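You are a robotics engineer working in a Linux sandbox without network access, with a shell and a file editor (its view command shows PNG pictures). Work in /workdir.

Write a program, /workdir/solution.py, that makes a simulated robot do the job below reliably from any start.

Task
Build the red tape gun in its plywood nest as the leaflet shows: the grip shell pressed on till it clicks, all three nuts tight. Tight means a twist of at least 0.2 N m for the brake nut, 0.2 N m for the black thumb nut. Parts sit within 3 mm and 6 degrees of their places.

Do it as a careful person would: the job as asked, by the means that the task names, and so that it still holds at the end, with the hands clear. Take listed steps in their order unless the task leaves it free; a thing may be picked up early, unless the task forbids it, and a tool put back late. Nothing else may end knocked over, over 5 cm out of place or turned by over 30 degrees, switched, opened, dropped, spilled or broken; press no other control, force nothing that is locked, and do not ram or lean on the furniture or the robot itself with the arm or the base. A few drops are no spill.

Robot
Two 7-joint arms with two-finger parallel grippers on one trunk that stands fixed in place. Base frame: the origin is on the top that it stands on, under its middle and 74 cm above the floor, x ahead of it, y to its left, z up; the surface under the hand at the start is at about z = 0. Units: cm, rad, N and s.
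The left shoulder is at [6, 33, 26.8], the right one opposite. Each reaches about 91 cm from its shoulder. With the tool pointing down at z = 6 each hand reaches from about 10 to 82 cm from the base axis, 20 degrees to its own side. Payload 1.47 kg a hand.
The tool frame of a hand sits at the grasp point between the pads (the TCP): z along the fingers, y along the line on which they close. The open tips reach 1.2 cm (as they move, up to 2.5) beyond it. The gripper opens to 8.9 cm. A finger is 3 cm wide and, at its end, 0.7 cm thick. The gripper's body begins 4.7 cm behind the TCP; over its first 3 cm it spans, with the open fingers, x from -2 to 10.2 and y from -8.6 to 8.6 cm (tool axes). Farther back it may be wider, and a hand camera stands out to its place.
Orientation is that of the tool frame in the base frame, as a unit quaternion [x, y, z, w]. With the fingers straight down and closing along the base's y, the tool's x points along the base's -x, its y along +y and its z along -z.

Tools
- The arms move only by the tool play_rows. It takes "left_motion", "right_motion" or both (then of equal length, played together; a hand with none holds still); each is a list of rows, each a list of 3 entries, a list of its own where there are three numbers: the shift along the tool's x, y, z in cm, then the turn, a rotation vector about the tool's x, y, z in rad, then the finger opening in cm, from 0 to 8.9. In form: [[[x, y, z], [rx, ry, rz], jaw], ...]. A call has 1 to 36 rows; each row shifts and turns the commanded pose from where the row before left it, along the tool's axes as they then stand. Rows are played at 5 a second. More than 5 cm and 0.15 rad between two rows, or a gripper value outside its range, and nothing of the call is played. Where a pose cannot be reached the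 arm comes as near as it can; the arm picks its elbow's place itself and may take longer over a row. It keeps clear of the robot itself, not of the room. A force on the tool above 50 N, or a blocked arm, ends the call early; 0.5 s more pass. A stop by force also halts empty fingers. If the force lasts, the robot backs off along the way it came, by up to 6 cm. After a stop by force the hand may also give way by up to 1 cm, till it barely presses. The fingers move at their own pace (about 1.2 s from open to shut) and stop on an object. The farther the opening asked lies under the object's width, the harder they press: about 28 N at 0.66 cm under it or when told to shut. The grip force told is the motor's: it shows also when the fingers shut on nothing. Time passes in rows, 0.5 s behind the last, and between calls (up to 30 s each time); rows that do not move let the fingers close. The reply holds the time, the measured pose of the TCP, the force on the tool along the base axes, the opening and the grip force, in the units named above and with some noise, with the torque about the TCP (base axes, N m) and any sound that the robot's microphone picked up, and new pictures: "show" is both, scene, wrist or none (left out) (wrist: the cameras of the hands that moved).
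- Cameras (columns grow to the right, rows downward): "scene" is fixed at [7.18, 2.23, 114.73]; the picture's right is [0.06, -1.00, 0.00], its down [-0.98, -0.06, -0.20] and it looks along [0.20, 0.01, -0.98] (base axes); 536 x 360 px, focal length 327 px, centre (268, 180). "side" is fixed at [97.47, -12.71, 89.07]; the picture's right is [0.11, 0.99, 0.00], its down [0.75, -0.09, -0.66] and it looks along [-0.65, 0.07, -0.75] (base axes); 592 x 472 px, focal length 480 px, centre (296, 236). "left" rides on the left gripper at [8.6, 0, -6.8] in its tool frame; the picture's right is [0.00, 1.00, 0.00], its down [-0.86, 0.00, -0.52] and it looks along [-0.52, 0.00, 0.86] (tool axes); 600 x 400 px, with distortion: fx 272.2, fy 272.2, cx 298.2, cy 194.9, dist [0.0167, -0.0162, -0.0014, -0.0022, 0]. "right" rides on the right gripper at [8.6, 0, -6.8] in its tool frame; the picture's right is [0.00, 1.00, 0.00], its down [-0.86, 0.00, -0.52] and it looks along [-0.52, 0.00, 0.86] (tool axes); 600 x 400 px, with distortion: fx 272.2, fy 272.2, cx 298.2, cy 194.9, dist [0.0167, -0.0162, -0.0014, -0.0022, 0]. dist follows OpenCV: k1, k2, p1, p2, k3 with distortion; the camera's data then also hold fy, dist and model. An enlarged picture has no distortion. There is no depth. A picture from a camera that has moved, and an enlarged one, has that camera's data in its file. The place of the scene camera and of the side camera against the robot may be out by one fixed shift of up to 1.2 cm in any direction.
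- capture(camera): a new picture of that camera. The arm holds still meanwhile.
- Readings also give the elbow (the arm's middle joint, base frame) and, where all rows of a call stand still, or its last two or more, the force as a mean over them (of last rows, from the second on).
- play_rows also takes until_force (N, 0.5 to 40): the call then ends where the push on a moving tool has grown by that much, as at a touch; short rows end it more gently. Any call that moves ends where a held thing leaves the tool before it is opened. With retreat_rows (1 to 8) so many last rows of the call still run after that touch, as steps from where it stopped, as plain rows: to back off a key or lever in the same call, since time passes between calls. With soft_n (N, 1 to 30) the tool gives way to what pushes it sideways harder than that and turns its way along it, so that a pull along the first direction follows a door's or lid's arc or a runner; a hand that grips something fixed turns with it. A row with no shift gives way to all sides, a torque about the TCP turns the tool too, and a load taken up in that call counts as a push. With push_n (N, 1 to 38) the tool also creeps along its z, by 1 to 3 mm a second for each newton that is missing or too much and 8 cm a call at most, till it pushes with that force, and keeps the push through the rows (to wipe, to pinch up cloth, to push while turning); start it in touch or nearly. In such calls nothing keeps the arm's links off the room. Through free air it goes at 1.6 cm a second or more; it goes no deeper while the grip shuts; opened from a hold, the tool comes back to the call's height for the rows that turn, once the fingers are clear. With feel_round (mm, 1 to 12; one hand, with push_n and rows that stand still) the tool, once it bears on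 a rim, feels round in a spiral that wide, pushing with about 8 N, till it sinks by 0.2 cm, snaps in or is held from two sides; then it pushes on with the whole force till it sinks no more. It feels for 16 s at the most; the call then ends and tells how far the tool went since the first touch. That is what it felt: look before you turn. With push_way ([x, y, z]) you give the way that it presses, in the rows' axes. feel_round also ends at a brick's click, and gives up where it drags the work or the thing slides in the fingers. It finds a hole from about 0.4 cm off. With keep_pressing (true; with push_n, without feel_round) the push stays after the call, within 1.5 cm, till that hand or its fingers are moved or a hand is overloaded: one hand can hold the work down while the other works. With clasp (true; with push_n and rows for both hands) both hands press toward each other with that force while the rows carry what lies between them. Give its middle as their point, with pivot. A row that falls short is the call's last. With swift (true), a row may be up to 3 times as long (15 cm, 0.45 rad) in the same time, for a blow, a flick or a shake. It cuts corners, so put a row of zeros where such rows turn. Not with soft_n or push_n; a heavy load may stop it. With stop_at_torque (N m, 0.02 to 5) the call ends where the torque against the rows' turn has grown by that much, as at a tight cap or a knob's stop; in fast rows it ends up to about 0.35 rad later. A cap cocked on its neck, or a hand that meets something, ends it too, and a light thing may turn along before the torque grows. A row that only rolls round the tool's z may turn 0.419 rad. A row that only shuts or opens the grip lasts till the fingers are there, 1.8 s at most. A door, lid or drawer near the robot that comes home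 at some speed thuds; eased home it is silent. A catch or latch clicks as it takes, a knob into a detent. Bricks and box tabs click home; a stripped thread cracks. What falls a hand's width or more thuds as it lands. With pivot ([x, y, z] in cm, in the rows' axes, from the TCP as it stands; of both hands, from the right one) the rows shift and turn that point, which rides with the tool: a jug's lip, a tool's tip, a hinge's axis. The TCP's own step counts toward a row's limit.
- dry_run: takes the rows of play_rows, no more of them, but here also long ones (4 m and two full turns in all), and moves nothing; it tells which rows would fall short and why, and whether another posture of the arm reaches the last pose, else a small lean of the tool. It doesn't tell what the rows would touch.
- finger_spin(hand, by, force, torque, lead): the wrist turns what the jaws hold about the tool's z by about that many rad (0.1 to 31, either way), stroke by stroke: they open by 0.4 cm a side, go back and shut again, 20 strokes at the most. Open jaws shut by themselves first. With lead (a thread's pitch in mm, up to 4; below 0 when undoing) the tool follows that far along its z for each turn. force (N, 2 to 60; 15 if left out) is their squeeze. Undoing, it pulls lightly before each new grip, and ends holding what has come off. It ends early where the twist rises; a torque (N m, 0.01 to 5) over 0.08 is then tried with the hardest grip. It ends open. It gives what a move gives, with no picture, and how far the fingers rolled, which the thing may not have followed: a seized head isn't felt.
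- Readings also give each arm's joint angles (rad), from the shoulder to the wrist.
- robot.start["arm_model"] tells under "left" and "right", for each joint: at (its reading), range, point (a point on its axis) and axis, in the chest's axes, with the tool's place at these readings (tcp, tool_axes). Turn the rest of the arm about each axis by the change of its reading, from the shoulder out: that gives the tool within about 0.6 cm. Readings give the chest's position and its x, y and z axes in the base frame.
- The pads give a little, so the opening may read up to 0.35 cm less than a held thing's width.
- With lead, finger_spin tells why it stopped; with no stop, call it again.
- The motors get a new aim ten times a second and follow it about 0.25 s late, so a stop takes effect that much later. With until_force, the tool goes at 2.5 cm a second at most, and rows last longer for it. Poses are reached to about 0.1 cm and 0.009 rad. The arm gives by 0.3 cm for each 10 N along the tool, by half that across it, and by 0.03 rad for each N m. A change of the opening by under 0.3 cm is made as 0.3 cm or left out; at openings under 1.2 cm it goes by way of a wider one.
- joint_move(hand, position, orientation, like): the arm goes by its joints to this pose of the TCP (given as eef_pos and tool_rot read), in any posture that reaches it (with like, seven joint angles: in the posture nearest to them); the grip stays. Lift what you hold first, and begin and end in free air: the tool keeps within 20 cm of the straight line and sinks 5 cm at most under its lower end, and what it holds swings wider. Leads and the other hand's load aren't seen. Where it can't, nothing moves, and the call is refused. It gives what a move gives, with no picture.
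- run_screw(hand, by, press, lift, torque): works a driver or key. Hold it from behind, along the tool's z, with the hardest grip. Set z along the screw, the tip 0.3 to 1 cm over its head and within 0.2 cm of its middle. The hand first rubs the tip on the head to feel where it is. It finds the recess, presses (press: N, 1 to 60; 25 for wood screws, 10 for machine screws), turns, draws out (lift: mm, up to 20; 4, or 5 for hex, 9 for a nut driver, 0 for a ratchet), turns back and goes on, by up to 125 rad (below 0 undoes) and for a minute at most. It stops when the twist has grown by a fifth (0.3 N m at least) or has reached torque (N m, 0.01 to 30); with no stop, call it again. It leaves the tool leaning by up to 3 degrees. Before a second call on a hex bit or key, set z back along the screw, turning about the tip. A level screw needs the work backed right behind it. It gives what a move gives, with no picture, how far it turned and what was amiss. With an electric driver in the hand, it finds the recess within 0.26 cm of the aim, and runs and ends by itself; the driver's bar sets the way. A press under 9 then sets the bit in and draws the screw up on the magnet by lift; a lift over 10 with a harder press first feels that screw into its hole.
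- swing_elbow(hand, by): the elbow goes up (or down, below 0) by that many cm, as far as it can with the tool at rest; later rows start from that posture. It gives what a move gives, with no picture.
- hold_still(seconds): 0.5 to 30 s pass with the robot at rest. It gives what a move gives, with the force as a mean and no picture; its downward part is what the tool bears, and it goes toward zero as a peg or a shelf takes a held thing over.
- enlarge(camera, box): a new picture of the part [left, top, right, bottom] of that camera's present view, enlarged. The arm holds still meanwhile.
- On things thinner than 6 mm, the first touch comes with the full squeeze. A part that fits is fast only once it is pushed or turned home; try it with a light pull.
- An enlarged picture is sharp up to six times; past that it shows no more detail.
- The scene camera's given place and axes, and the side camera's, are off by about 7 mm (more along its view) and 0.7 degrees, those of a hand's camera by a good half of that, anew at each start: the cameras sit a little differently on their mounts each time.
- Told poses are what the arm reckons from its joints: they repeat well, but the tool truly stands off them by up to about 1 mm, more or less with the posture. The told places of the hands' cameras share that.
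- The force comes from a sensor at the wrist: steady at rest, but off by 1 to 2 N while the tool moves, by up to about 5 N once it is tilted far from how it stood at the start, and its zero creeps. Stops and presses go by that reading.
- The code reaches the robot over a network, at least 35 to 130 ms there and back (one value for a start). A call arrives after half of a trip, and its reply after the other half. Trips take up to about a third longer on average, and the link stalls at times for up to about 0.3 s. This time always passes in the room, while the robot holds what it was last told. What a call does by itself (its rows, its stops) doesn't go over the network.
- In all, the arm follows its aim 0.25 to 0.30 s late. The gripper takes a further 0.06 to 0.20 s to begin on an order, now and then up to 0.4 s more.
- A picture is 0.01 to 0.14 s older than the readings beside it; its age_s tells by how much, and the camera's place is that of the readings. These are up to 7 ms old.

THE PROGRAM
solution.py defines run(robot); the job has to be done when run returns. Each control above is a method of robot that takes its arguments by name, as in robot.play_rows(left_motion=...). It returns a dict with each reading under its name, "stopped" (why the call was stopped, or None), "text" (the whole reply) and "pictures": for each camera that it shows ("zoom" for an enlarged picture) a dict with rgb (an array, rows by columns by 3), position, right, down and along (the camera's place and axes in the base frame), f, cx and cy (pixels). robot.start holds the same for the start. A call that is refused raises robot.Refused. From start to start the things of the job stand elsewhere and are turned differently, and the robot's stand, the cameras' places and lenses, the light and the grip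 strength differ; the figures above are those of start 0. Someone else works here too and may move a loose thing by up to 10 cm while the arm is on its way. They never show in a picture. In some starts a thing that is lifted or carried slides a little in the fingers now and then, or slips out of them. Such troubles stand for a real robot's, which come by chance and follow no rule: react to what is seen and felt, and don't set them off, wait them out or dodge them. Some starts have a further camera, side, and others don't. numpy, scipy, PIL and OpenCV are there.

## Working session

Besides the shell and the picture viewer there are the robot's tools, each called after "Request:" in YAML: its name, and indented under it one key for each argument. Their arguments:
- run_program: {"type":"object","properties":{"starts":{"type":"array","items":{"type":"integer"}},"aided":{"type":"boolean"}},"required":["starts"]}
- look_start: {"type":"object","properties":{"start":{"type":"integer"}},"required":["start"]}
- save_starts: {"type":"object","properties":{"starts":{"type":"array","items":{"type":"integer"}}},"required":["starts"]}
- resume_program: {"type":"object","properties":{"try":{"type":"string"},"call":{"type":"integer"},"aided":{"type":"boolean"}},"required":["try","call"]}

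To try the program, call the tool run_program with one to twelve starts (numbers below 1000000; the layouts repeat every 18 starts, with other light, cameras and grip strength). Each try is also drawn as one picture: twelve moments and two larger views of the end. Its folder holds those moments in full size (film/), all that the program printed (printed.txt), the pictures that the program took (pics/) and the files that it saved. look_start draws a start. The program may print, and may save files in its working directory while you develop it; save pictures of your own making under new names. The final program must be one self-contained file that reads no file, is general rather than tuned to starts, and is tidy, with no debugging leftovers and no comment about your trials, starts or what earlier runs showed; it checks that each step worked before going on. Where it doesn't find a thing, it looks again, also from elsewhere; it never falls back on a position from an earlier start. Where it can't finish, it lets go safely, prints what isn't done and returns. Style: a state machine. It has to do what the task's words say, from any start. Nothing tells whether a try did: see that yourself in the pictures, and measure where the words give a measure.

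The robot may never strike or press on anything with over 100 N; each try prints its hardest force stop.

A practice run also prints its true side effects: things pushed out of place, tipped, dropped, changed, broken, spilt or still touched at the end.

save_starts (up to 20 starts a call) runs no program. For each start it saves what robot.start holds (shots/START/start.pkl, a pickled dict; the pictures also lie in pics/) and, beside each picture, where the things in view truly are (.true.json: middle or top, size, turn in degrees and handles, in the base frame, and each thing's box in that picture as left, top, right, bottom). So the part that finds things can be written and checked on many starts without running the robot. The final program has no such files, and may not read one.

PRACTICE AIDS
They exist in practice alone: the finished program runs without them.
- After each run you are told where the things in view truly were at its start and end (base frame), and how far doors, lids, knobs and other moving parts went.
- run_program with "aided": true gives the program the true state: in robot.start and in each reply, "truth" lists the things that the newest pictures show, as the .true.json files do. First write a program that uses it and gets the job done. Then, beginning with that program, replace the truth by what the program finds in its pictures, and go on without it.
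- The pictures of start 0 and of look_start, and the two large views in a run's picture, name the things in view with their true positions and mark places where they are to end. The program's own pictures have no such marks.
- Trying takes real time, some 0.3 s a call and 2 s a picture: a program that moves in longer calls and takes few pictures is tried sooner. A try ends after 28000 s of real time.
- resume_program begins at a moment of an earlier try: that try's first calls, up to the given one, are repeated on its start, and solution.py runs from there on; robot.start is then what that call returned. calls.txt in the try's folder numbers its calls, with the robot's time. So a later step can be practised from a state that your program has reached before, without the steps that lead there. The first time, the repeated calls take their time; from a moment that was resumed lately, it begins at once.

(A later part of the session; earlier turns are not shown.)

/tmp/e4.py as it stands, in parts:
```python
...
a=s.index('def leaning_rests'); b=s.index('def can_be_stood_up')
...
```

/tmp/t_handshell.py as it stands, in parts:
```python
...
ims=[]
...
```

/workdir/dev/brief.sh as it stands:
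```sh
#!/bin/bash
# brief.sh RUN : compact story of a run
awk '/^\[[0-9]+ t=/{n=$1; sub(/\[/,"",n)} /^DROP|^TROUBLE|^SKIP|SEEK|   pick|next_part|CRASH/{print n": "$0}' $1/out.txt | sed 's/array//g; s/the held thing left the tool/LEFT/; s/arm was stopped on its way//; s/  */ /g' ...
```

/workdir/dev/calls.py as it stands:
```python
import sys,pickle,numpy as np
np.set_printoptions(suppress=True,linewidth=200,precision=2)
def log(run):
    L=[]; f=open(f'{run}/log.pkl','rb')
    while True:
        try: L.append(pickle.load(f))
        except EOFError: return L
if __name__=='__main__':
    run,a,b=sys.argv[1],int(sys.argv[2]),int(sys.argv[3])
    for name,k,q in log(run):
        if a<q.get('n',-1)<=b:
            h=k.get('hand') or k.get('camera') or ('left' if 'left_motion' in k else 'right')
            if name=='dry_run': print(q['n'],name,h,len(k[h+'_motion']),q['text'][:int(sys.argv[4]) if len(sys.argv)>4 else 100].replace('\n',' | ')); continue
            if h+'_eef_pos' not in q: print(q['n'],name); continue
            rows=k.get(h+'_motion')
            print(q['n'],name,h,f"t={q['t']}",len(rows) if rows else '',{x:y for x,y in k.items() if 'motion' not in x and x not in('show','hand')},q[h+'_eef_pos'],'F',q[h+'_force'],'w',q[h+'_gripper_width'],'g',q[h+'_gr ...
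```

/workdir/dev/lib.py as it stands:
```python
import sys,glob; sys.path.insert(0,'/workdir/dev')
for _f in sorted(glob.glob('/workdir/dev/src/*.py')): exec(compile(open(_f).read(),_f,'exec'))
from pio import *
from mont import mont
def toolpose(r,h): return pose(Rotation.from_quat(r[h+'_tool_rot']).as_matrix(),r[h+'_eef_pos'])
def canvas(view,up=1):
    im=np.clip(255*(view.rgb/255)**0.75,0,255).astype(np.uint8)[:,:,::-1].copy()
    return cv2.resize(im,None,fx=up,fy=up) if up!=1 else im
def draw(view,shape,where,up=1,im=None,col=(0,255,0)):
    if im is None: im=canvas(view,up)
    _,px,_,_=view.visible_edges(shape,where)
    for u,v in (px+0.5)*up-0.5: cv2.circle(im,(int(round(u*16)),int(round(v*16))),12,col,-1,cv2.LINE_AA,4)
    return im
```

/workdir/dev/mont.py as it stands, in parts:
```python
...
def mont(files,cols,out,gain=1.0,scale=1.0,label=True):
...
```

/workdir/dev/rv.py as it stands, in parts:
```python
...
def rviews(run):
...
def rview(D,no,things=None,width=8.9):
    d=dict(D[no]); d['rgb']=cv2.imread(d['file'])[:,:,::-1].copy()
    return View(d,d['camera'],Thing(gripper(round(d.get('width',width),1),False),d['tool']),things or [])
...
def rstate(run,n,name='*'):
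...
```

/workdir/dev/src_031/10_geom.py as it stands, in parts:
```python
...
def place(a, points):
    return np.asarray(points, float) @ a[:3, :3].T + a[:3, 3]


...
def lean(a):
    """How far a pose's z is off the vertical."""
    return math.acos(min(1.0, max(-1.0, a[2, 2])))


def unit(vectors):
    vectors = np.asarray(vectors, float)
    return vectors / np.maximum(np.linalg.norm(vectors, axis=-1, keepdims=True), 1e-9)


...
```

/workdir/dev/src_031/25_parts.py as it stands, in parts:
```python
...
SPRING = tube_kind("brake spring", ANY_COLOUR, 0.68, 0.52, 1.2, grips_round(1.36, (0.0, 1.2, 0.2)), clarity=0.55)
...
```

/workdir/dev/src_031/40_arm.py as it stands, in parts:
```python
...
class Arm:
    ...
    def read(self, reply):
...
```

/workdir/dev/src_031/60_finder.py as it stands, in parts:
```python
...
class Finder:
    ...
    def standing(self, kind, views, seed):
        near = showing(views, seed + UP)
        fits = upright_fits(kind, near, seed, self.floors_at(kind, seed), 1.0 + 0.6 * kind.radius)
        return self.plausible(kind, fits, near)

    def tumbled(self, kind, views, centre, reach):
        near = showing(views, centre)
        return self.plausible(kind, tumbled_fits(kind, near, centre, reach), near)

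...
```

```bash
cd /workdir; grep -n "brake spring" runs/032_start35/out.txt | head -60 | cut -c1-170
```

```text
24:   confirm brake spring [20.9 32.7  0.6] 0.62 (array([20.7, 32.9,  0.9]), array([0.01, 0.66, 0.76])) v40 2s
25:   search brake spring (array([20.7, 32.9,  0.9]), 0.71) 9 0.62
404:[626 t=1320.0 cpu=152] choose_part brake spring
405:[626 t=1320.0 cpu=152] approach brake spring
407:[636 t=1327.0 cpu=154] locate brake spring
408:   fit brake spring v161 s=0.21 d=[ 0.07 -0.08 -0.  ] r=[ 0.     0.    -0.029]
409:[637 t=1327.0 cpu=154] seek brake spring
410:   confirm brake spring [20.8 32.8  0.7] 0.64 (array([20.7, 33. ,  0.9]), array([0.02, 0.64, 0.77])) v167 3s
411:   search brake spring (array([20.7, 33. ,  0.9]), 0.69) 17 0.64
412:[655 t=1357.3 cpu=171] approach brake spring
414:[670 t=1371.2 cpu=173] locate brake spring
415:   fit brake spring v168 s=0.24 d=[ 0.09 -0.03 -0.  ] r=[ 0.     0.    -0.029]
416:[671 t=1371.2 cpu=173] seek brake spring
422:   confirm brake spring [20.8 32.8  0.6] 0.65 (array([20.7, 32.9,  0.9]), array([-0.  ,  0.65,  0.76])) v174 3s
423:   search brake spring (array([20.7, 32.9,  0.9]), 0.71) 17 0.65
424:[732 t=1433.0 cpu=192] approach brake spring
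426:[747 t=1447.4 cpu=193] locate brake spring
427:   fit brake spring v175 s=0.22 d=[ 0.02 -0.04 -0.  ] r=[ 0.     0.    -0.037]
428:[748 t=1447.4 cpu=194] seek brake spring
429:   confirm brake spring [20.9 32.8  0.6] 0.65 (array([20.7, 33. ,  0.9]), array([ 0.01, -0.64, -0.77])) v181 3s
430:   search brake spring (array([20.7, 33. ,  0.9]), 2.45) 16 0.65
431:[766 t=1477.8 cpu=210] approach brake spring
433:[781 t=1491.9 cpu=212] locate brake spring
434:   fit brake spring v182 s=0.25 d=[ 0.06 -0.02 -0.  ] r=[-0.    -0.    -0.002]
435:[782 t=1491.9 cpu=212] seek brake spring
436:   confirm brake spring [20.9 32.8  0.8] 0.64 (array([20.7, 33. ,  0.9]), array([ 0.  , -0.64, -0.77])) v188 3s
437:   search brake spring (array([20.7, 33. ,  0.9]), 2.45) 16 0.64
438:[800 t=1521.5 cpu=228] approach brake spring
440:[815 t=1535.8 cpu=230] locate brake spring
441:   fit brake spring v189 s=0.21 d=[ 0.04 -0.07 -0.  ] r=[ 0.    -0.    -0.079]
442:[816 t=1535.8 cpu=230] seek brake spring
443:   confirm brake spring [20.9 32.9  0.6] 0.64 (array([20.7, 33. ,  0.9]), array([0.01, 0.64, 0.77])) v195 3s
444:   search brake spring (array([20.7, 33. ,  0.9]), 0.69) 16 0.64
445:[834 t=1565.5 cpu=247] approach brake spring
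447:[849 t=1579.5 cpu=249] locate brake spring
448:   fit brake spring v196 s=0.24 d=[ 0.06 -0.06 -0.  ] r=[ 0.     0.    -0.066]
449:[850 t=1579.5 cpu=249] seek brake spring
450:   confirm brake spring [20.8 32.8  0.6] 0.64 (array([20.7, 32.9,  0.9]), array([0.03, 0.64, 0.76])) v202 3s
451:   search brake spring (array([20.7, 32.9,  0.9]), 0.7) 16 0.64
452:[868 t=1609.7 cpu=265] approach brake spring
454:[870 t=1620.3 cpu=266] locate brake spring
455:   fit brake spring v203 s=0.24 d=[ 0.1  0.  -0. ] r=[ 0.     0.    -0.042]
456:[871 t=1620.3 cpu=266] seek brake spring
457:   confirm brake spring [20.7 33.1  0.5] 0.61 (array([20.7, 32.9,  0.9]), array([0.01, 0.65, 0.76])) v209 3s
458:   search brake spring (array([20.7, 32.9,  0.9]), 0.71) 16 0.61
459:[889 t=1650.1 cpu=281] approach brake spring
461:[904 t=1664.2 cpu=283] locate brake spring
462:   fit brake spring v210 s=0.22 d=[ 0.08  0.   -0.  ] r=[ 0.     0.    -0.043]
463:[905 t=1664.2 cpu=283] seek brake spring
464:   confirm brake spring [20.9 32.8  0.8] 0.65 (array([20.7, 33. ,  0.9]), array([0.01, 0.63, 0.77])) v216 3s
465:   search brake spring (array([20.7, 33. ,  0.9]), 0.69) 15 0.65
466:[923 t=1692.8 cpu=298] approach brake spring
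468:[938 t=1707.6 cpu=300] locate brake spring
469:   fit brake spring v217 s=0.26 d=[ 0.08 -0.08 -0.  ] r=[ 0.    -0.    -0.099]
470:[939 t=1707.6 cpu=300] seek brake spring
471:   confirm brake spring [20.9 32.8  0.8] 0.64 (array([20.7, 33. ,  0.9]), array([ 0.02, -0.65, -0.76])) v223 3s
472:   search brake spring (array([20.7, 33. ,  0.9]), 2.44) 15 0.64
473:[957 t=1736.2 cpu=316] approach brake spring
475:[972 t=1749.8 cpu=318] locate brake spring
476:   fit brake spring v224 s=0.24 d=[ 0.12 -0.08 -0.  ] r=[ 0.     0.    -0.051]
```

```bash
cd /workdir; sed -n '476,600p' runs/032_start35/out.txt | cut -c1-170 | head -90; cat dev/show_views.py
```

```text
   fit brake spring v224 s=0.24 d=[ 0.12 -0.08 -0.  ] r=[ 0.     0.    -0.051]
[973 t=1749.8 cpu=318] seek brake spring
   confirm brake spring [20.8 32.7  0.7] 0.62 (array([20.7, 32.9,  0.9]), array([-0.25,  0.59, -0.77])) v230 3s
   search brake spring (array([20.7, 32.9,  0.9]), 2.45) 16 0.62
[991 t=1779.1 cpu=333] approach brake spring
   pick left w=1.36 tilt=0.63 aside=0.00 overlap=0.62 tcp=[21.4 33.1  3.2] -> carry
[1017 t=1801.4 cpu=337] locate brake spring
   fit brake spring v231 s=0.58 d=[ 0.15 -0.16 -0.  ] r=[-0.   -0.    0.04]
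   fit brake spring v232 s=0.41 d=[-0.01 -0.06  0.  ] r=[-0.    -0.    -0.002]
[1020 t=1802.8 cpu=337] grasp brake spring
TROUBLE brake spring grasp the brake spring is not between the fingers
Trouble in grasp: the brake spring is not between the fingers
[1023 t=1807.8 cpu=337] recover brake spring
[1026 t=1813.3 cpu=337] seek brake spring
   confirm brake spring [20.3 32.6  0.7] 0.64 (array([20.3, 32.6,  0.9]), array([-0.02,  0.66,  0.75])) v238 2s
   search brake spring (array([20.3, 32.6,  0.9]), 0.72) 15 0.64
[1046 t=1847.8 cpu=352] approach brake spring
   pick right w=1.36 tilt=-0.70 aside=-0.50 overlap=1.04 tcp=[20.9 32.3  3. ] -> carry
[1057 t=1859.7 cpu=353] locate brake spring
   fit brake spring v239 s=0.23 d=[ 0.08 -0.01 -0.  ] r=[ 0.    -0.    -0.046]
[1058 t=1859.7 cpu=353] seek brake spring
   confirm brake spring [20.4 32.5  0.8] 0.65 (array([20.2, 32.7,  0.9]), array([0.01, 0.65, 0.76])) v245 3s
   search brake spring (array([20.2, 32.7,  0.9]), 0.71) 15 0.65
[1076 t=1888.3 cpu=368] approach brake spring
   pick right w=1.36 tilt=-0.69 aside=0.00 overlap=1.04 tcp=[20.6 32.8  3. ] -> carry
[1078 t=1897.9 cpu=369] locate brake spring
   fit brake spring v246 s=0.28 d=[ 0.09 -0.03 -0.  ] r=[ 0.     0.    -0.067]
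   fit brake spring v247 s=0.30 d=[ 0.05  0.06 -0.  ] r=[-0.    -0.    -0.011]
[1081 t=1899.2 cpu=369] grasp brake spring
[1085 t=1905.7 cpu=369] carry brake spring
[1087 t=1910.2 cpu=369] align brake spring
   fit brake spring v248 s=0.41 d=[-0.1   0.01 -0.08] r=[-0.001 -0.005 -0.   ]
   fit brake spring v248 s=0.43 d=[ 0.    0.01 -0.12] r=[ 0.008  0.048 -0.   ]
   fit frame v248 s=0.49 d=[ 0.04 -0.01 -0.  ] r=[ 0.    -0.     0.002]
   fit frame v248 s=0.49 d=[ 0.05  0.   -0.  ] r=[ 0.    -0.     0.003]
   fit brake spring v250 s=0.33 d=[-0.08  0.01 -0.06] r=[-0.003 -0.006  0.   ]
   fit brake spring v250 s=0.40 d=[-0.01  0.01 -0.1 ] r=[ 0.003  0.036 -0.   ]
   fit frame v250 s=0.54 d=[-0.1  -0.03 -0.01] r=[ 0.001 -0.001  0.001]
   fit frame v250 s=0.54 d=[-0.1  -0.03 -0.01] r=[ 0.001 -0.001  0.002]
[1094 t=1914.0 cpu=370] engage brake spring
   mv r to z=10.45 err=[0.02 0.02 1.14] rot=[ 0.001 -0.002  0.004] F=[-0.9 -0.8 -0.6] w=1.44 TOUCH
   FEEL moved [-1.   -0.26 -3.14] in tool axes [ 1.37 -0.29  3.  ] stopped in row 2 (right hand): it sank and bears again, or is held from two sides; the commanded pose i
   fit brake spring v252 s=0.29 d=[-0.    0.02 -0.04] r=[ 0. -0.  0.]
   fit brake spring v252 s=0.35 d=[ 0.    0.01 -0.19] r=[-0.002  0.04  -0.   ]
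[1097 t=1928.8 cpu=370] lower brake spring
   mv r to z=8.48 err=[ 0.    0.   -0.03] rot=[0. 0. 0.] F=[-1.1 -0.7 -0.9] w=1.44 
[1098 t=1930.0 cpu=370] let_go brake spring
[1100 t=1933.0 cpu=370] inspect brake spring
   fit brake spring v253 s=0.00 d=[0. 0. 0.] r=[0.001] all: 0.24@2.3 0.22@-0.0 0.20@1.7 0.19@0.9 0.19@0.9 0.19@3.3
[1112 t=1951.0 cpu=371] seek brake spring
   confirm brake spring [37.8 -6.3  8.3] 0.29 (array([37.9, -6.2,  6.6]), array([0.  , 1.  , 0.02])) v262 3s
   confirm brake spring [31.4  3.6  2.6] 0.36 (array([30.3,  2.7,  1.5]), array([ 0.24, -0.82, -0.53])) v265 3s
   confirm brake spring [39.7  3.4  7.7] 0.35 (array([39.5,  3.2,  6.9]), array([ 0.06,  0.96, -0.28])) v268 4s
   confirm brake spring [33.8 -8.   3. ] 0.27 (array([33.4, -7.7,  4.2]), array([-0.  ,  1.  , -0.02])) v271 4s
   confirm brake spring [29.4 -7.3  6.4] 0.25 (array([30.6, -7.8,  6.4]), array([-0.,  1.,  0.])) v274 3s
   confirm brake spring [ 40.9 -10.5   0.6] 0.0 False v277 2s
   confirm brake spring [ 27.7 -10.5   0.6] 0.31 (array([ 27.5, -10.5,   2.2]), array([0.04, 0.93, 0.35])) v280 2s
   search brake spring None 49 0.43
   confirm brake spring [52.2 19.5  1.3] 0.0 False v301 2s
   confirm brake spring [ -1.3 -34.6   2.6] 0.0 False v301 0s
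   confirm brake spring [ -2.1 -33.7   0.2] 0.0 False v301 0s
   confirm brake spring [35.3 -6.4  6. ] 0.4 (array([33.5, -6.1,  6.6]), array([ 0.02, -0.97,  0.26])) v304 3s
   confirm brake spring [35.9 -5.1  7.2] 0.27 (array([35.7, -5.7,  7.1]), array([-0.  ,  1.  ,  0.05])) v307 3s
   confirm brake spring [ -1.2 -35.6   0.6] 0.0 False v307 0s
   search brake spring None 50 0.43
TROUBLE brake spring seek the brake spring was not found again
Trouble in seek: the brake spring was not found again
[1286 t=2326.1 cpu=473] recover brake spring
[1288 t=2331.7 cpu=473] inspect brake spring
   fit brake spring v308 s=0.00 d=[0. 0. 0.] r=[0.001] all: 0.22@1.7 0.21@0.9 0.20@0.4 0.19@2.2 0.18@2.2 0.17@-0.0
[1300 t=2351.1 cpu=474] seek brake spring
   confirm brake spring [39.   3.6  6. ] 0.38 (array([39.2,  3.8,  7. ]), array([-0.01,  0.87, -0.49])) v317 4s
   confirm brake spring [37.8 -6.3  8.3] 0.29 (array([37.9, -6.3,  6.6]), array([ 0.  ,  1.  , -0.02])) v320 3s
   confirm brake spring [45.7  5.1  1.3] 0.37 (array([45.9,  6.1,  2.1]), array([ 0.03, -0.96, -0.27])) v323 4s
   confirm brake spring [35.6  7.3  2.7] 0.31 (array([35.8,  5.8,  3.3]), array([-0.08,  0.86,  0.5 ])) v326 4s
   confirm brake spring [35.5 12.4  3. ] 0.28 (array([35.1, 13.1,  2. ]), array([ 0.16, -0.85, -0.5 ])) v329 3s
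   confirm brake spring [32.2  3.1  2.6] 0.35 (array([31.3,  3. ,  2.4]), array([0.01, 0.93, 0.37])) v332 3s
   confirm brake spring [ 40.9 -10.5   0.6] 0.0 False v335 2s
   confirm brake spring [ 27.7 -10.5   0.6] 0.0 False v338 2s
   search brake spring None 54 0.43
   mv l to z=31.74 err=[ 0.51 -0.43  0.04] rot=[-0.001  0.002  0.   ] F=[0.1 1.2 1.4] w=2.6 left hand out of reach, approached as far as the arm can: row 4 (row 4: the ar
   confirm brake spring [31.   3.2  3.3] 0.36 (array([31.3,  2.6,  2.2]), array([-0.01,  0.87,  0.49])) v359 3s
   confirm brake spring [41.6  3.6  6.1] 0.37 (array([40.2,  4. ,  7.3]), array([ 0.08, -0.97, -0.25])) v362 3s
   confirm brake spring [ -1.8 -32.9   0.7] 0.0 False v362 0s
   confirm brake spring [36.5 -1.4  5.9] 0.33 (array([37.8, -2.4,  4.9]), array([-0.07,  0.87,  0.49])) v365 3s
   confirm brake spring [ -1.4 -34.    3.1] 0.0 False v365 0s
   confirm brake spring [ -0.8 -35.2   0.6] 0.0 False v365 0s
   search brake spring None 57 0.43
TROUBLE brake spring seek the brake spring was not found again
Trouble in seek: the brake spring was not found again
exec(open('/workdir/dev/rv.py').read())
run=sys.argv[1]; D=rviews(run); ims=[]
for i in map(int,sys.argv[2:]):
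    im=cv2.imread(D[i]['file']); im=np.clip(255*(im/255.)**0.7,0,255).astype(np.uint8); im=cv2.resize(im,(600,400)); cv2.putText(im,str(i),(5,20),0,.6,(0,255,255),1); ims.append(im)
while len(ims)%3: ims.append(ims[0]*0)
cv2.imwrite('/tmp/a.png',np.vstack([np.hstack(ims[k:k+3]) for k in range(0,len(ims),3)]))
```

```bash
cd /workdir; cat > /tmp/sp.py <<'E'
exec(open('/workdir/dev/rv.py').read())
run='runs/032_start35'; D=rviews(run); ims=[]
for i in (165,166,167,168,161,175):
    v=rview(D,i); ims.append(canvas(v))
mont(ims,3,'/tmp/a.png')
E
python /tmp/sp.py
```

```text
(no output)
```

View /tmp/a.png

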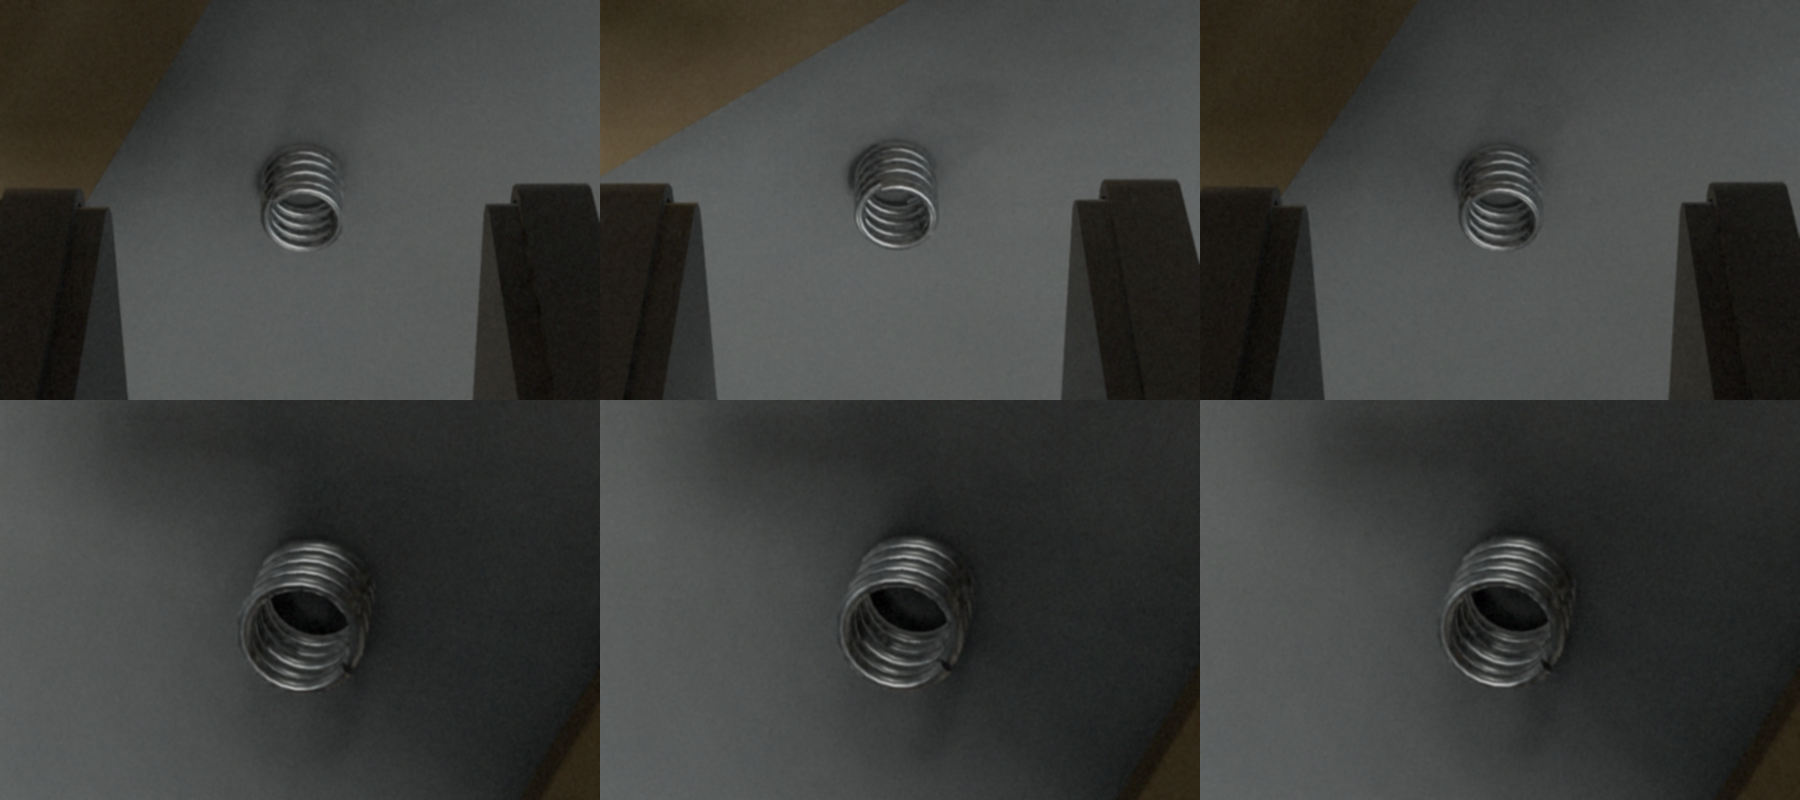

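```bash
cd /workdir; cat > /tmp/sp2.py <<'E'
exec(open('/workdir/dev/t_ident.py').read().split("if __name__")[0])
run='runs/032_start35'; D=rviews(run); j=rstate(run,637,'seek'); part=j.part; j.bench.things.remove(part)
for ids in ((165,166,167),(165,166,167,168),(165,161)):
    views=[rview(D,i,j.bench.things) for i in ids]; m=np.array([20.8,32.8,0.6])
    print([unit(v.camera[:3,3]-m).round(2) for v in views])
    print([(round(s,2),place(w,SPRING.middle).round(2)) for s,w in j.finder.standing(SPRING,views,m*[1,1,0])])
    print([(round(s,2),place(w,SPRING.middle).round(2),round(lean(w),2)) for s,w in j.finder.tumbled(SPRING,views,m,[1.45]*3)[:4]])
E
python /tmp/sp2.py; grep -h FEEL runs/02[4-9]_*/out.txt runs/032*/out.txt | cut -c1-150; for r in runs/032_start3[013]; do dev/brief.sh $r 150 | grep -v "^\[" | head -0; grep -c "" $r/out.txt; done
```

```text
[array([ 0.3 , -0.54,  0.79]), array([ 0.51, -0.34,  0.79]), array([ 0.33, -0.52,  0.79])]
[(0.59, array([20.88, 32.75,  0.59]))]
[(0.69, array([20.74, 32.94,  0.51]), 0.72), (0.68, array([20.75, 32.93,  0.52]), 2.42), (0.68, array([20.67, 32.91,  0.45]), 0.65), (0.68, array([20.72, 32.94,  0.49]), 0.69)]
[array([ 0.3 , -0.54,  0.79]), array([ 0.51, -0.34,  0.79]), array([ 0.33, -0.52,  0.79]), array([-0.04,  0.47,  0.88])]
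[(0.57, array([20.83, 32.75,  0.57]))]
[(0.61, array([20.79, 32.82,  0.62]), 0.63), (0.61, array([20.79, 32.82,  0.62]), 2.51), (0.61, array([20.79, 32.81,  0.63]), 0.62), (0.6, array([20.71, 33.  ,  0.34]), 0.35)]
[array([ 0.3 , -0.54,  0.79]), array([-0.04,  0.47,  0.88])]
[(0.51, array([20.8 , 32.78,  0.59]))]
[(0.55, array([20.8 , 32.66,  0.44]), 0.17), (0.55, array([20.83, 32.85,  0.42]), 0.11), (0.54, array([20.76, 32.89,  0.36]), 0.27), (0.54, array([20.8 , 32.66,  0.47]), 0.24)]
   FEEL moved [ 0.05 -0.09 -0.75] in tool axes [ 0.11 -0.03  0.75] stopped in row 2 (left hand): it sank and bears again, or is held from two sides; t
   FEEL moved [-0.09  0.11 -3.67] in tool axes [-0.16 -0.03  3.67] stopped in row 2 (left hand): it sank and bears again, or is held from two sides; t
   FEEL moved [-0.29  0.19 -1.44] in tool axes [-0.23  0.26  1.44] stopped in row 2 (left hand): it sank and bears again, or is held from two sides; t
   FEEL moved [-0.23  0.12 -0.53] in tool axes [-0.25  0.07  0.53] stopped in row 2 (left hand): it sank and bears again, or is held from two sides; t
   FEEL moved [-0.13  0.09 -0.57] in tool axes [-0.12  0.1   0.57] stopped in row 2 (left hand): it sank and bears again, or is held from two sides; t
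   FEEL moved [-0.02 -0.31 -3.49] in tool axes [0.78 0.09 3.41] stopped in row 2 (left hand): it sank and bears again, or is held from two sides; the 
   FEEL moved [ 0.04 -0.04 -0.02] in tool axes [ 0.05 -0.02  0.01] stopped in row 2 (right hand): the force on the tool passed its limit at 50 N (the 
   FEEL moved [-0.44 -0.18 -0.76] in tool axes [0.03 0.47 0.76] stopped in row 2 (right hand): it sank and bears again, or is held from two sides; the
   FEEL moved [ 0.07 -0.33 -3.28] in tool axes [ 0.32 -0.02  3.28] stopped in row 2 (right hand): it sank and bears again, or is held from two sides; 
   FEEL moved [-0.12 -0.03 -5.47] in tool axes [-0.07  0.17  5.47] stopped in row 2 (left hand): it sank and bears again, or is held from two sides; t
   FEEL moved [-0.02  0.12  0.  ] in tool axes [-0.12 -0.01 -0.  ] 
   FEEL moved [-0.04  0.16 -0.7 ] in tool axes [ 0.16 -0.01  0.7 ] stopped in row 2 (right hand): it sank and bears again, or is held from two sides; 
   FEEL moved [-0.27  0.05 -0.52] in tool axes [-0.08 -0.26  0.52] stopped in row 2 (right hand): it sank and bears again, or is held from two sides; 
   FEEL moved [-0.12  0.05 -6.65] in tool axes [-0.12  0.13  6.65] stopped in row 2 (left hand): it sank and bears again, or is held from two sides; t
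   FEEL moved [-0.23 -0.24 -1.09] in tool axes [-0.22  0.08  1.11] stopped in row 2 (right hand): it sank and bears again, or is held from two sides; 
   FEEL moved [-0.33  0.07 -1.41] in tool axes [-0.11  0.31  1.41] stopped in row 2 (left hand): it sank and bears again, or is held from two sides; t
   FEEL moved [ 0.15 -0.07 -0.52] in tool axes [0.15 0.08 0.52] stopped in row 2 (left hand): it sank and bears again, or is held from two sides; the 
   FEEL moved [-0.02 -0.02 -0.08] in tool axes [-0.02 -0.02  0.08] 
   FEEL moved [-0.01  0.   -0.09] in tool axes [ 0.   -0.01  0.09] 
   FEEL moved [-0.08  0.07 -0.03] in tool axes [ 0.11 -0.01  0.02] 
   FEEL moved [ 0.02  0.02 -0.08] in tool axes [0.02 0.02 0.08] 
   FEEL moved [-0.12 -0.19 -0.08] in tool axes [-0.22 -0.06  0.08] 
   FEEL moved [ 0.03  0.03 -0.06] in tool axes [-0.01  0.04  0.06] 
   FEEL moved [-0.11 -0.13 -0.04] in tool axes [-0.15 -0.07  0.04] 
   FEEL moved [ 0.    0.04 -3.5 ] in tool axes [ 0.06 -0.02  3.5 ] 
   FEEL moved [-0.11 -0.23 -0.13] in tool axes [-0.23 -0.11  0.13] 
   FEEL moved [ 0.07 -0.11 -3.46] in tool axes [-0.12  0.09  3.46] stopped in row 2 (right hand): it sank and bears again, or is held from two sides; 
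   FEEL moved [-0.1  -0.21 -0.06] in tool axes [-0.21 -0.1   0.06] stopped in row 2 (right hand): it sank and bears again, or is held from two sides; 
   FEEL moved [ 0.02  0.1  -0.05] in tool axes [0.1  0.02 0.05] 
   FEEL moved [ 0.01 -0.04 -0.05] in tool axes [-0.04  0.01  0.05] 
   FEEL moved [-0.05 -0.44 -0.13] in tool axes [-0.17  0.41  0.12] 
   FEEL moved [-0.11 -0.44 -0.2 ] in tool axes [-0.21  0.41  0.19] stopped in row 2 (right hand): it sank and bears again, or is held from two sides; 
   FEEL moved [-0.17 -0.34 -0.22] in tool axes [-0.26  0.29  0.2 ] 
   FEEL moved [-0.17 -0.31 -0.16] in tool axes [-0.24  0.26  0.15] 
   FEEL moved [-0.09 -0.21 -0.16] in tool axes [-0.14  0.18  0.16] 
   FEEL moved [-0.07 -0.28 -0.11] in tool axes [-0.15  0.25  0.1 ] 
   FEEL moved [ 0.05  0.01 -0.15] in tool axes [0.05 0.   0.15] 
   FEEL moved [-0.13 -0.28 -0.27] in tool axes [-0.19  0.25  0.26] 
   FEEL moved [-0.05 -0.18 -1.92] in tool axes [-0.3  -0.05  1.9 ] stopped in row 2 (right hand): it sank and bears again, or is held from two sides; 
   FEEL moved [-0.03 -0.16 -1.91] in tool axes [-0.21 -0.05  1.91] stopped in row 2 (right hand): it sank and bears again, or is held from two sides; 
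   FEEL moved [-0.06  0.21  0.01] in tool axes [ 0.21 -0.06 -0.01] 
   FEEL moved [-0.3   0.27 -0.53] in tool axes [ 0.31 -0.31  0.5 ] stopped in row 2 (right hand): it sank and bears again, or is held from two sides; 
   FEEL moved [-0.02  0.18 -0.69] in tool axes [ 0.2  -0.02  0.68] stopped in row 2 (right hand): it sank and bears again, or is held from two sides; 
   FEEL moved [-0.05  0.16 -0.32] in tool axes [ 0.16 -0.06  0.32] stopped in row 2 (right hand): it sank and bears again, or is held from two sides; 
   FEEL moved [-0.19 -0.11 -0.54] in tool axes [-0.21 -0.06  0.54] stopped in row 2 (right hand): it sank and bears again, or is held from two sides; 
   FEEL moved [-0.06 -0.02 -0.56] in tool axes [-0.07 -0.01  0.56] stopped in row 2 (right hand): it sank and bears again, or is held from two sides; 
   FEEL moved [-0.03  0.21 -0.65] in tool axes [ 0.23 -0.03  0.64] stopped in row 2 (right hand): it sank and bears again, or is held from two sides; 
   FEEL moved [-0.01  0.19 -0.68] in tool axes [ 0.21 -0.01  0.67] stopped in row 2 (right hand): it sank and bears again, or is held from two sides; 
   FEEL moved [-0.15  0.06 -3.81] in tool axes [-0.14  0.11  3.81] stopped in row 2 (left hand): it sank and bears again, or is held from two sides; t
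   FEEL moved [-0.03  0.04 -3.68] in tool axes [-0.03  0.03  3.68] stopped in row 2 (left hand): it sank and bears again, or is held from two sides; t
   FEEL moved [-0.09 -0.23 -0.53] in tool axes [-0.25  0.04  0.53] stopped in row 2 (right hand): it sank and bears again, or is held from two sides; 
   FEEL moved [-0.16 -0.11 -0.52] in tool axes [0.01 0.19 0.52] stopped in row 2 (left hand): it sank and bears again, or is held from two sides; the 
   FEEL moved [-0.02  0.02  0.  ] in tool axes [-0.02  0.01 -0.  ] 
   FEEL moved [-0.23 -0.11 -0.47] in tool axes [-0.11 -0.25  0.46] stopped in row 2 (left hand): it sank and bears again, or is held from two sides; t
   FEEL moved [-0.01 -0.02 -3.66] in tool axes [-0.03  0.04  3.66] stopped in row 2 (left hand): it sank and bears again, or is held from two sides; t
   FEEL moved [-0.03 -0.15 -5.5 ] in tool axes [0.07 0.17 5.5 ] stopped in row 2 (left hand): it sank and bears again, or is held from two sides; the 
   FEEL moved [-0.25  0.08 -0.52] in tool axes [-0.26 -0.08  0.52] stopped in row 2 (left hand): it sank and bears again, or is held from two sides; t
   FEEL moved [-0.14 -0.31 -3.38] in tool axes [-0.22 -0.13  3.39] stopped in row 2 (right hand): it sank and bears again, or is held from two sides; 
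   FEEL moved [-0.09  0.19 -0.51] in tool axes [-0.2  -0.07  0.51] stopped in row 2 (left hand): it sank and bears again, or is held from two sides; t
   FEEL moved [-0.32  0.2  -3.97] in tool axes [-0.37 -0.1   3.97] stopped in row 2 (left hand): it sank and bears again, or is held from two sides; t
   FEEL moved [ 0.08 -0.01 -4.67] in tool axes [0.04 0.07 4.67] stopped in row 2 (right hand): it sank and bears again, or is held from two sides; the
   FEEL moved [ 0.    0.06 -1.07] in tool axes [ 0.05 -0.03  1.07] stopped in row 2 (right hand): it sank and bears again, or is held from two sides; 
   FEEL moved [-0.1  -0.03 -5.47] in tool axes [-0.12 -0.05  5.47] 
   FEEL moved [-1.   -0.26 -3.14] in tool axes [ 1.37 -0.29  3.  ] stopped in row 2 (right hand): it sank and bears again, or is held from two sides; 
613
511
500
```

```bash
cd /workdir; for r in runs/032_start3[013]; do echo $r; grep "^\[" $r/out.txt | awk '{printf "%s ", $4}' | sed 's/choose_part/\n/g' | sed 's/approach locate grasp carry align engage lower let_go inspect/OK/' | tr '\n' '|' ; echo; grep -A12 "TROUBLE tape roll" $r/out.txt | cut -c1-160; grep -B8 "TROUBLE tape roll" $r/out.txt | cut -c1-160; done; grep -h "spin" runs/032_start31/out.txt | cut -c1-150
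```

```text
runs/032_start30
start find_frame calibrate take_stock | approach locate seek OK snap inspect next_part | approach locate grasp carry recover seek approach locate grasp recover seek approach locate grasp set_down seek approach locate approach locate grasp set_down seek OK next_part | approach locate grasp set_down recover seek approach drag seek approach locate seek approach locate grasp set_down seek approach locate grasp set_down seek OK next_part | OK next_part | OK next_part | OK next_part | OK next_part | OK tighten inspect next_part | OK tighten inspect next_part | OK next_part | OK next_part | OK next_part | OK next_part | OK next_part | OK tighten inspect next_part | finish report 
runs/032_start31
start find_frame calibrate take_stock take_stock | OK snap inspect next_part | approach locate seek OK next_part | OK next_part | OK next_part | OK next_part | approach locate grasp set_down OK next_part | OK next_part | OK tighten inspect next_part | approach locate seek OK tighten inspect next_part | OK next_part | OK next_part | OK next_part | OK next_part | OK next_part | OK tighten inspect next_part | finish report 
runs/032_start33
start find_frame calibrate take_stock | OK snap inspect next_part | OK next_part | OK next_part | OK next_part | OK next_part | OK next_part | OK next_part | OK tighten inspect next_part | OK tighten inspect next_part | OK next_part | OK next_part | approach locate grasp recover seek approach locate grasp set_down seek OK next_part | OK next_part | OK next_part | OK tighten inspect next_part | finish report 
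TROUBLE tape roll grasp the fingers met something on their way to the tape roll
Trouble in grasp: the fingers met something on their way to the tape roll
[584 t=1340.3 cpu=198] recover tape roll
[587 t=1345.0 cpu=198] seek tape roll
   confirm tape roll [ 11.3 -47.4   2.4] 0.69 (array([ 11.2, -47.4,   2.3]), array([-0.,  0.,  1.])) v165 6s
   search tape roll (array([ 11.2, -47.4,   2.3]), 0.0) 33 0.69
[622 t=1399.0 cpu=231] approach tape roll
   pick right w=1.11 tilt=-0.30 aside=0.00 overlap=1.44 tcp=[  9.6 -51.1   5.7] -> set_down
[624 t=1406.7 cpu=231] locate tape roll
   fit tape roll v166 s=0.52 d=[-0.03  0.03 -0.02] r=[-0.     0.001  0.001]
   fit tape roll v167 s=0.51 d=[ 0.02  0.01 -0.  ] r=[ 0.  0. -0.]
[627 t=1408.1 cpu=231] grasp tape roll
[631 t=1415.1 cpu=231] set_down tape roll
[577 t=1328.1 cpu=198] choose_part tape roll
[577 t=1328.1 cpu=198] approach tape roll
   pick right w=1.11 tilt=-0.30 aside=0.00 overlap=1.44 tcp=[  8.7 -50.6   5.7] -> set_down
[579 t=1335.6 cpu=198] locate tape roll
   fit tape roll v158 s=0.56 d=[-0.01  0.04 -0.05] r=[ 0.001  0.001 -0.   ]
   fit tape roll v159 s=0.52 d=[-0.01  0.   -0.03] r=[ 0.001  0.001 -0.   ]
[582 t=1337.0 cpu=198] grasp tape roll
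   mv r to z=5.65 err=[ 0.15 -0.08  0.4 ] rot=[-0.001 -0.     0.001] F=[-0.5 -0.5  0. ] w=2.32 right hand out of reach, approached as far as the arm can: row 7 
TROUBLE tape roll grasp the fingers met something on their way to the tape roll
   spin 18.675 [37.83 -6.4   9.94] 
   spin 15.708 [37.73 -6.44  9.74] 
   spin 3.578 [37.78 -6.45  9.79] the twist at the wrist rose to the torque asked for
   spin 3.002 [37.72 -6.52  9.81] 
   spin 18.5 [ 39.59 -16.36   9.62] 
   spin 15.708 [ 39.66 -16.34   9.57] 
   spin 3.595 [ 39.6  -16.23   9.67] the twist at the wrist rose to the torque asked for
   spin 0.489 [ 39.54 -16.27   9.88] the twist at the wrist rose to the torque asked for
   spin 19.548 [ 31.3  -12.67  10.54] 
   spin 15.708 [ 31.44 -12.66  10.3 ] 
   spin 2.304 [ 31.51 -12.57  10.42] the twist at the wrist rose to the torque asked for
   spin 3.002 [ 31.35 -12.53  10.49] 
```

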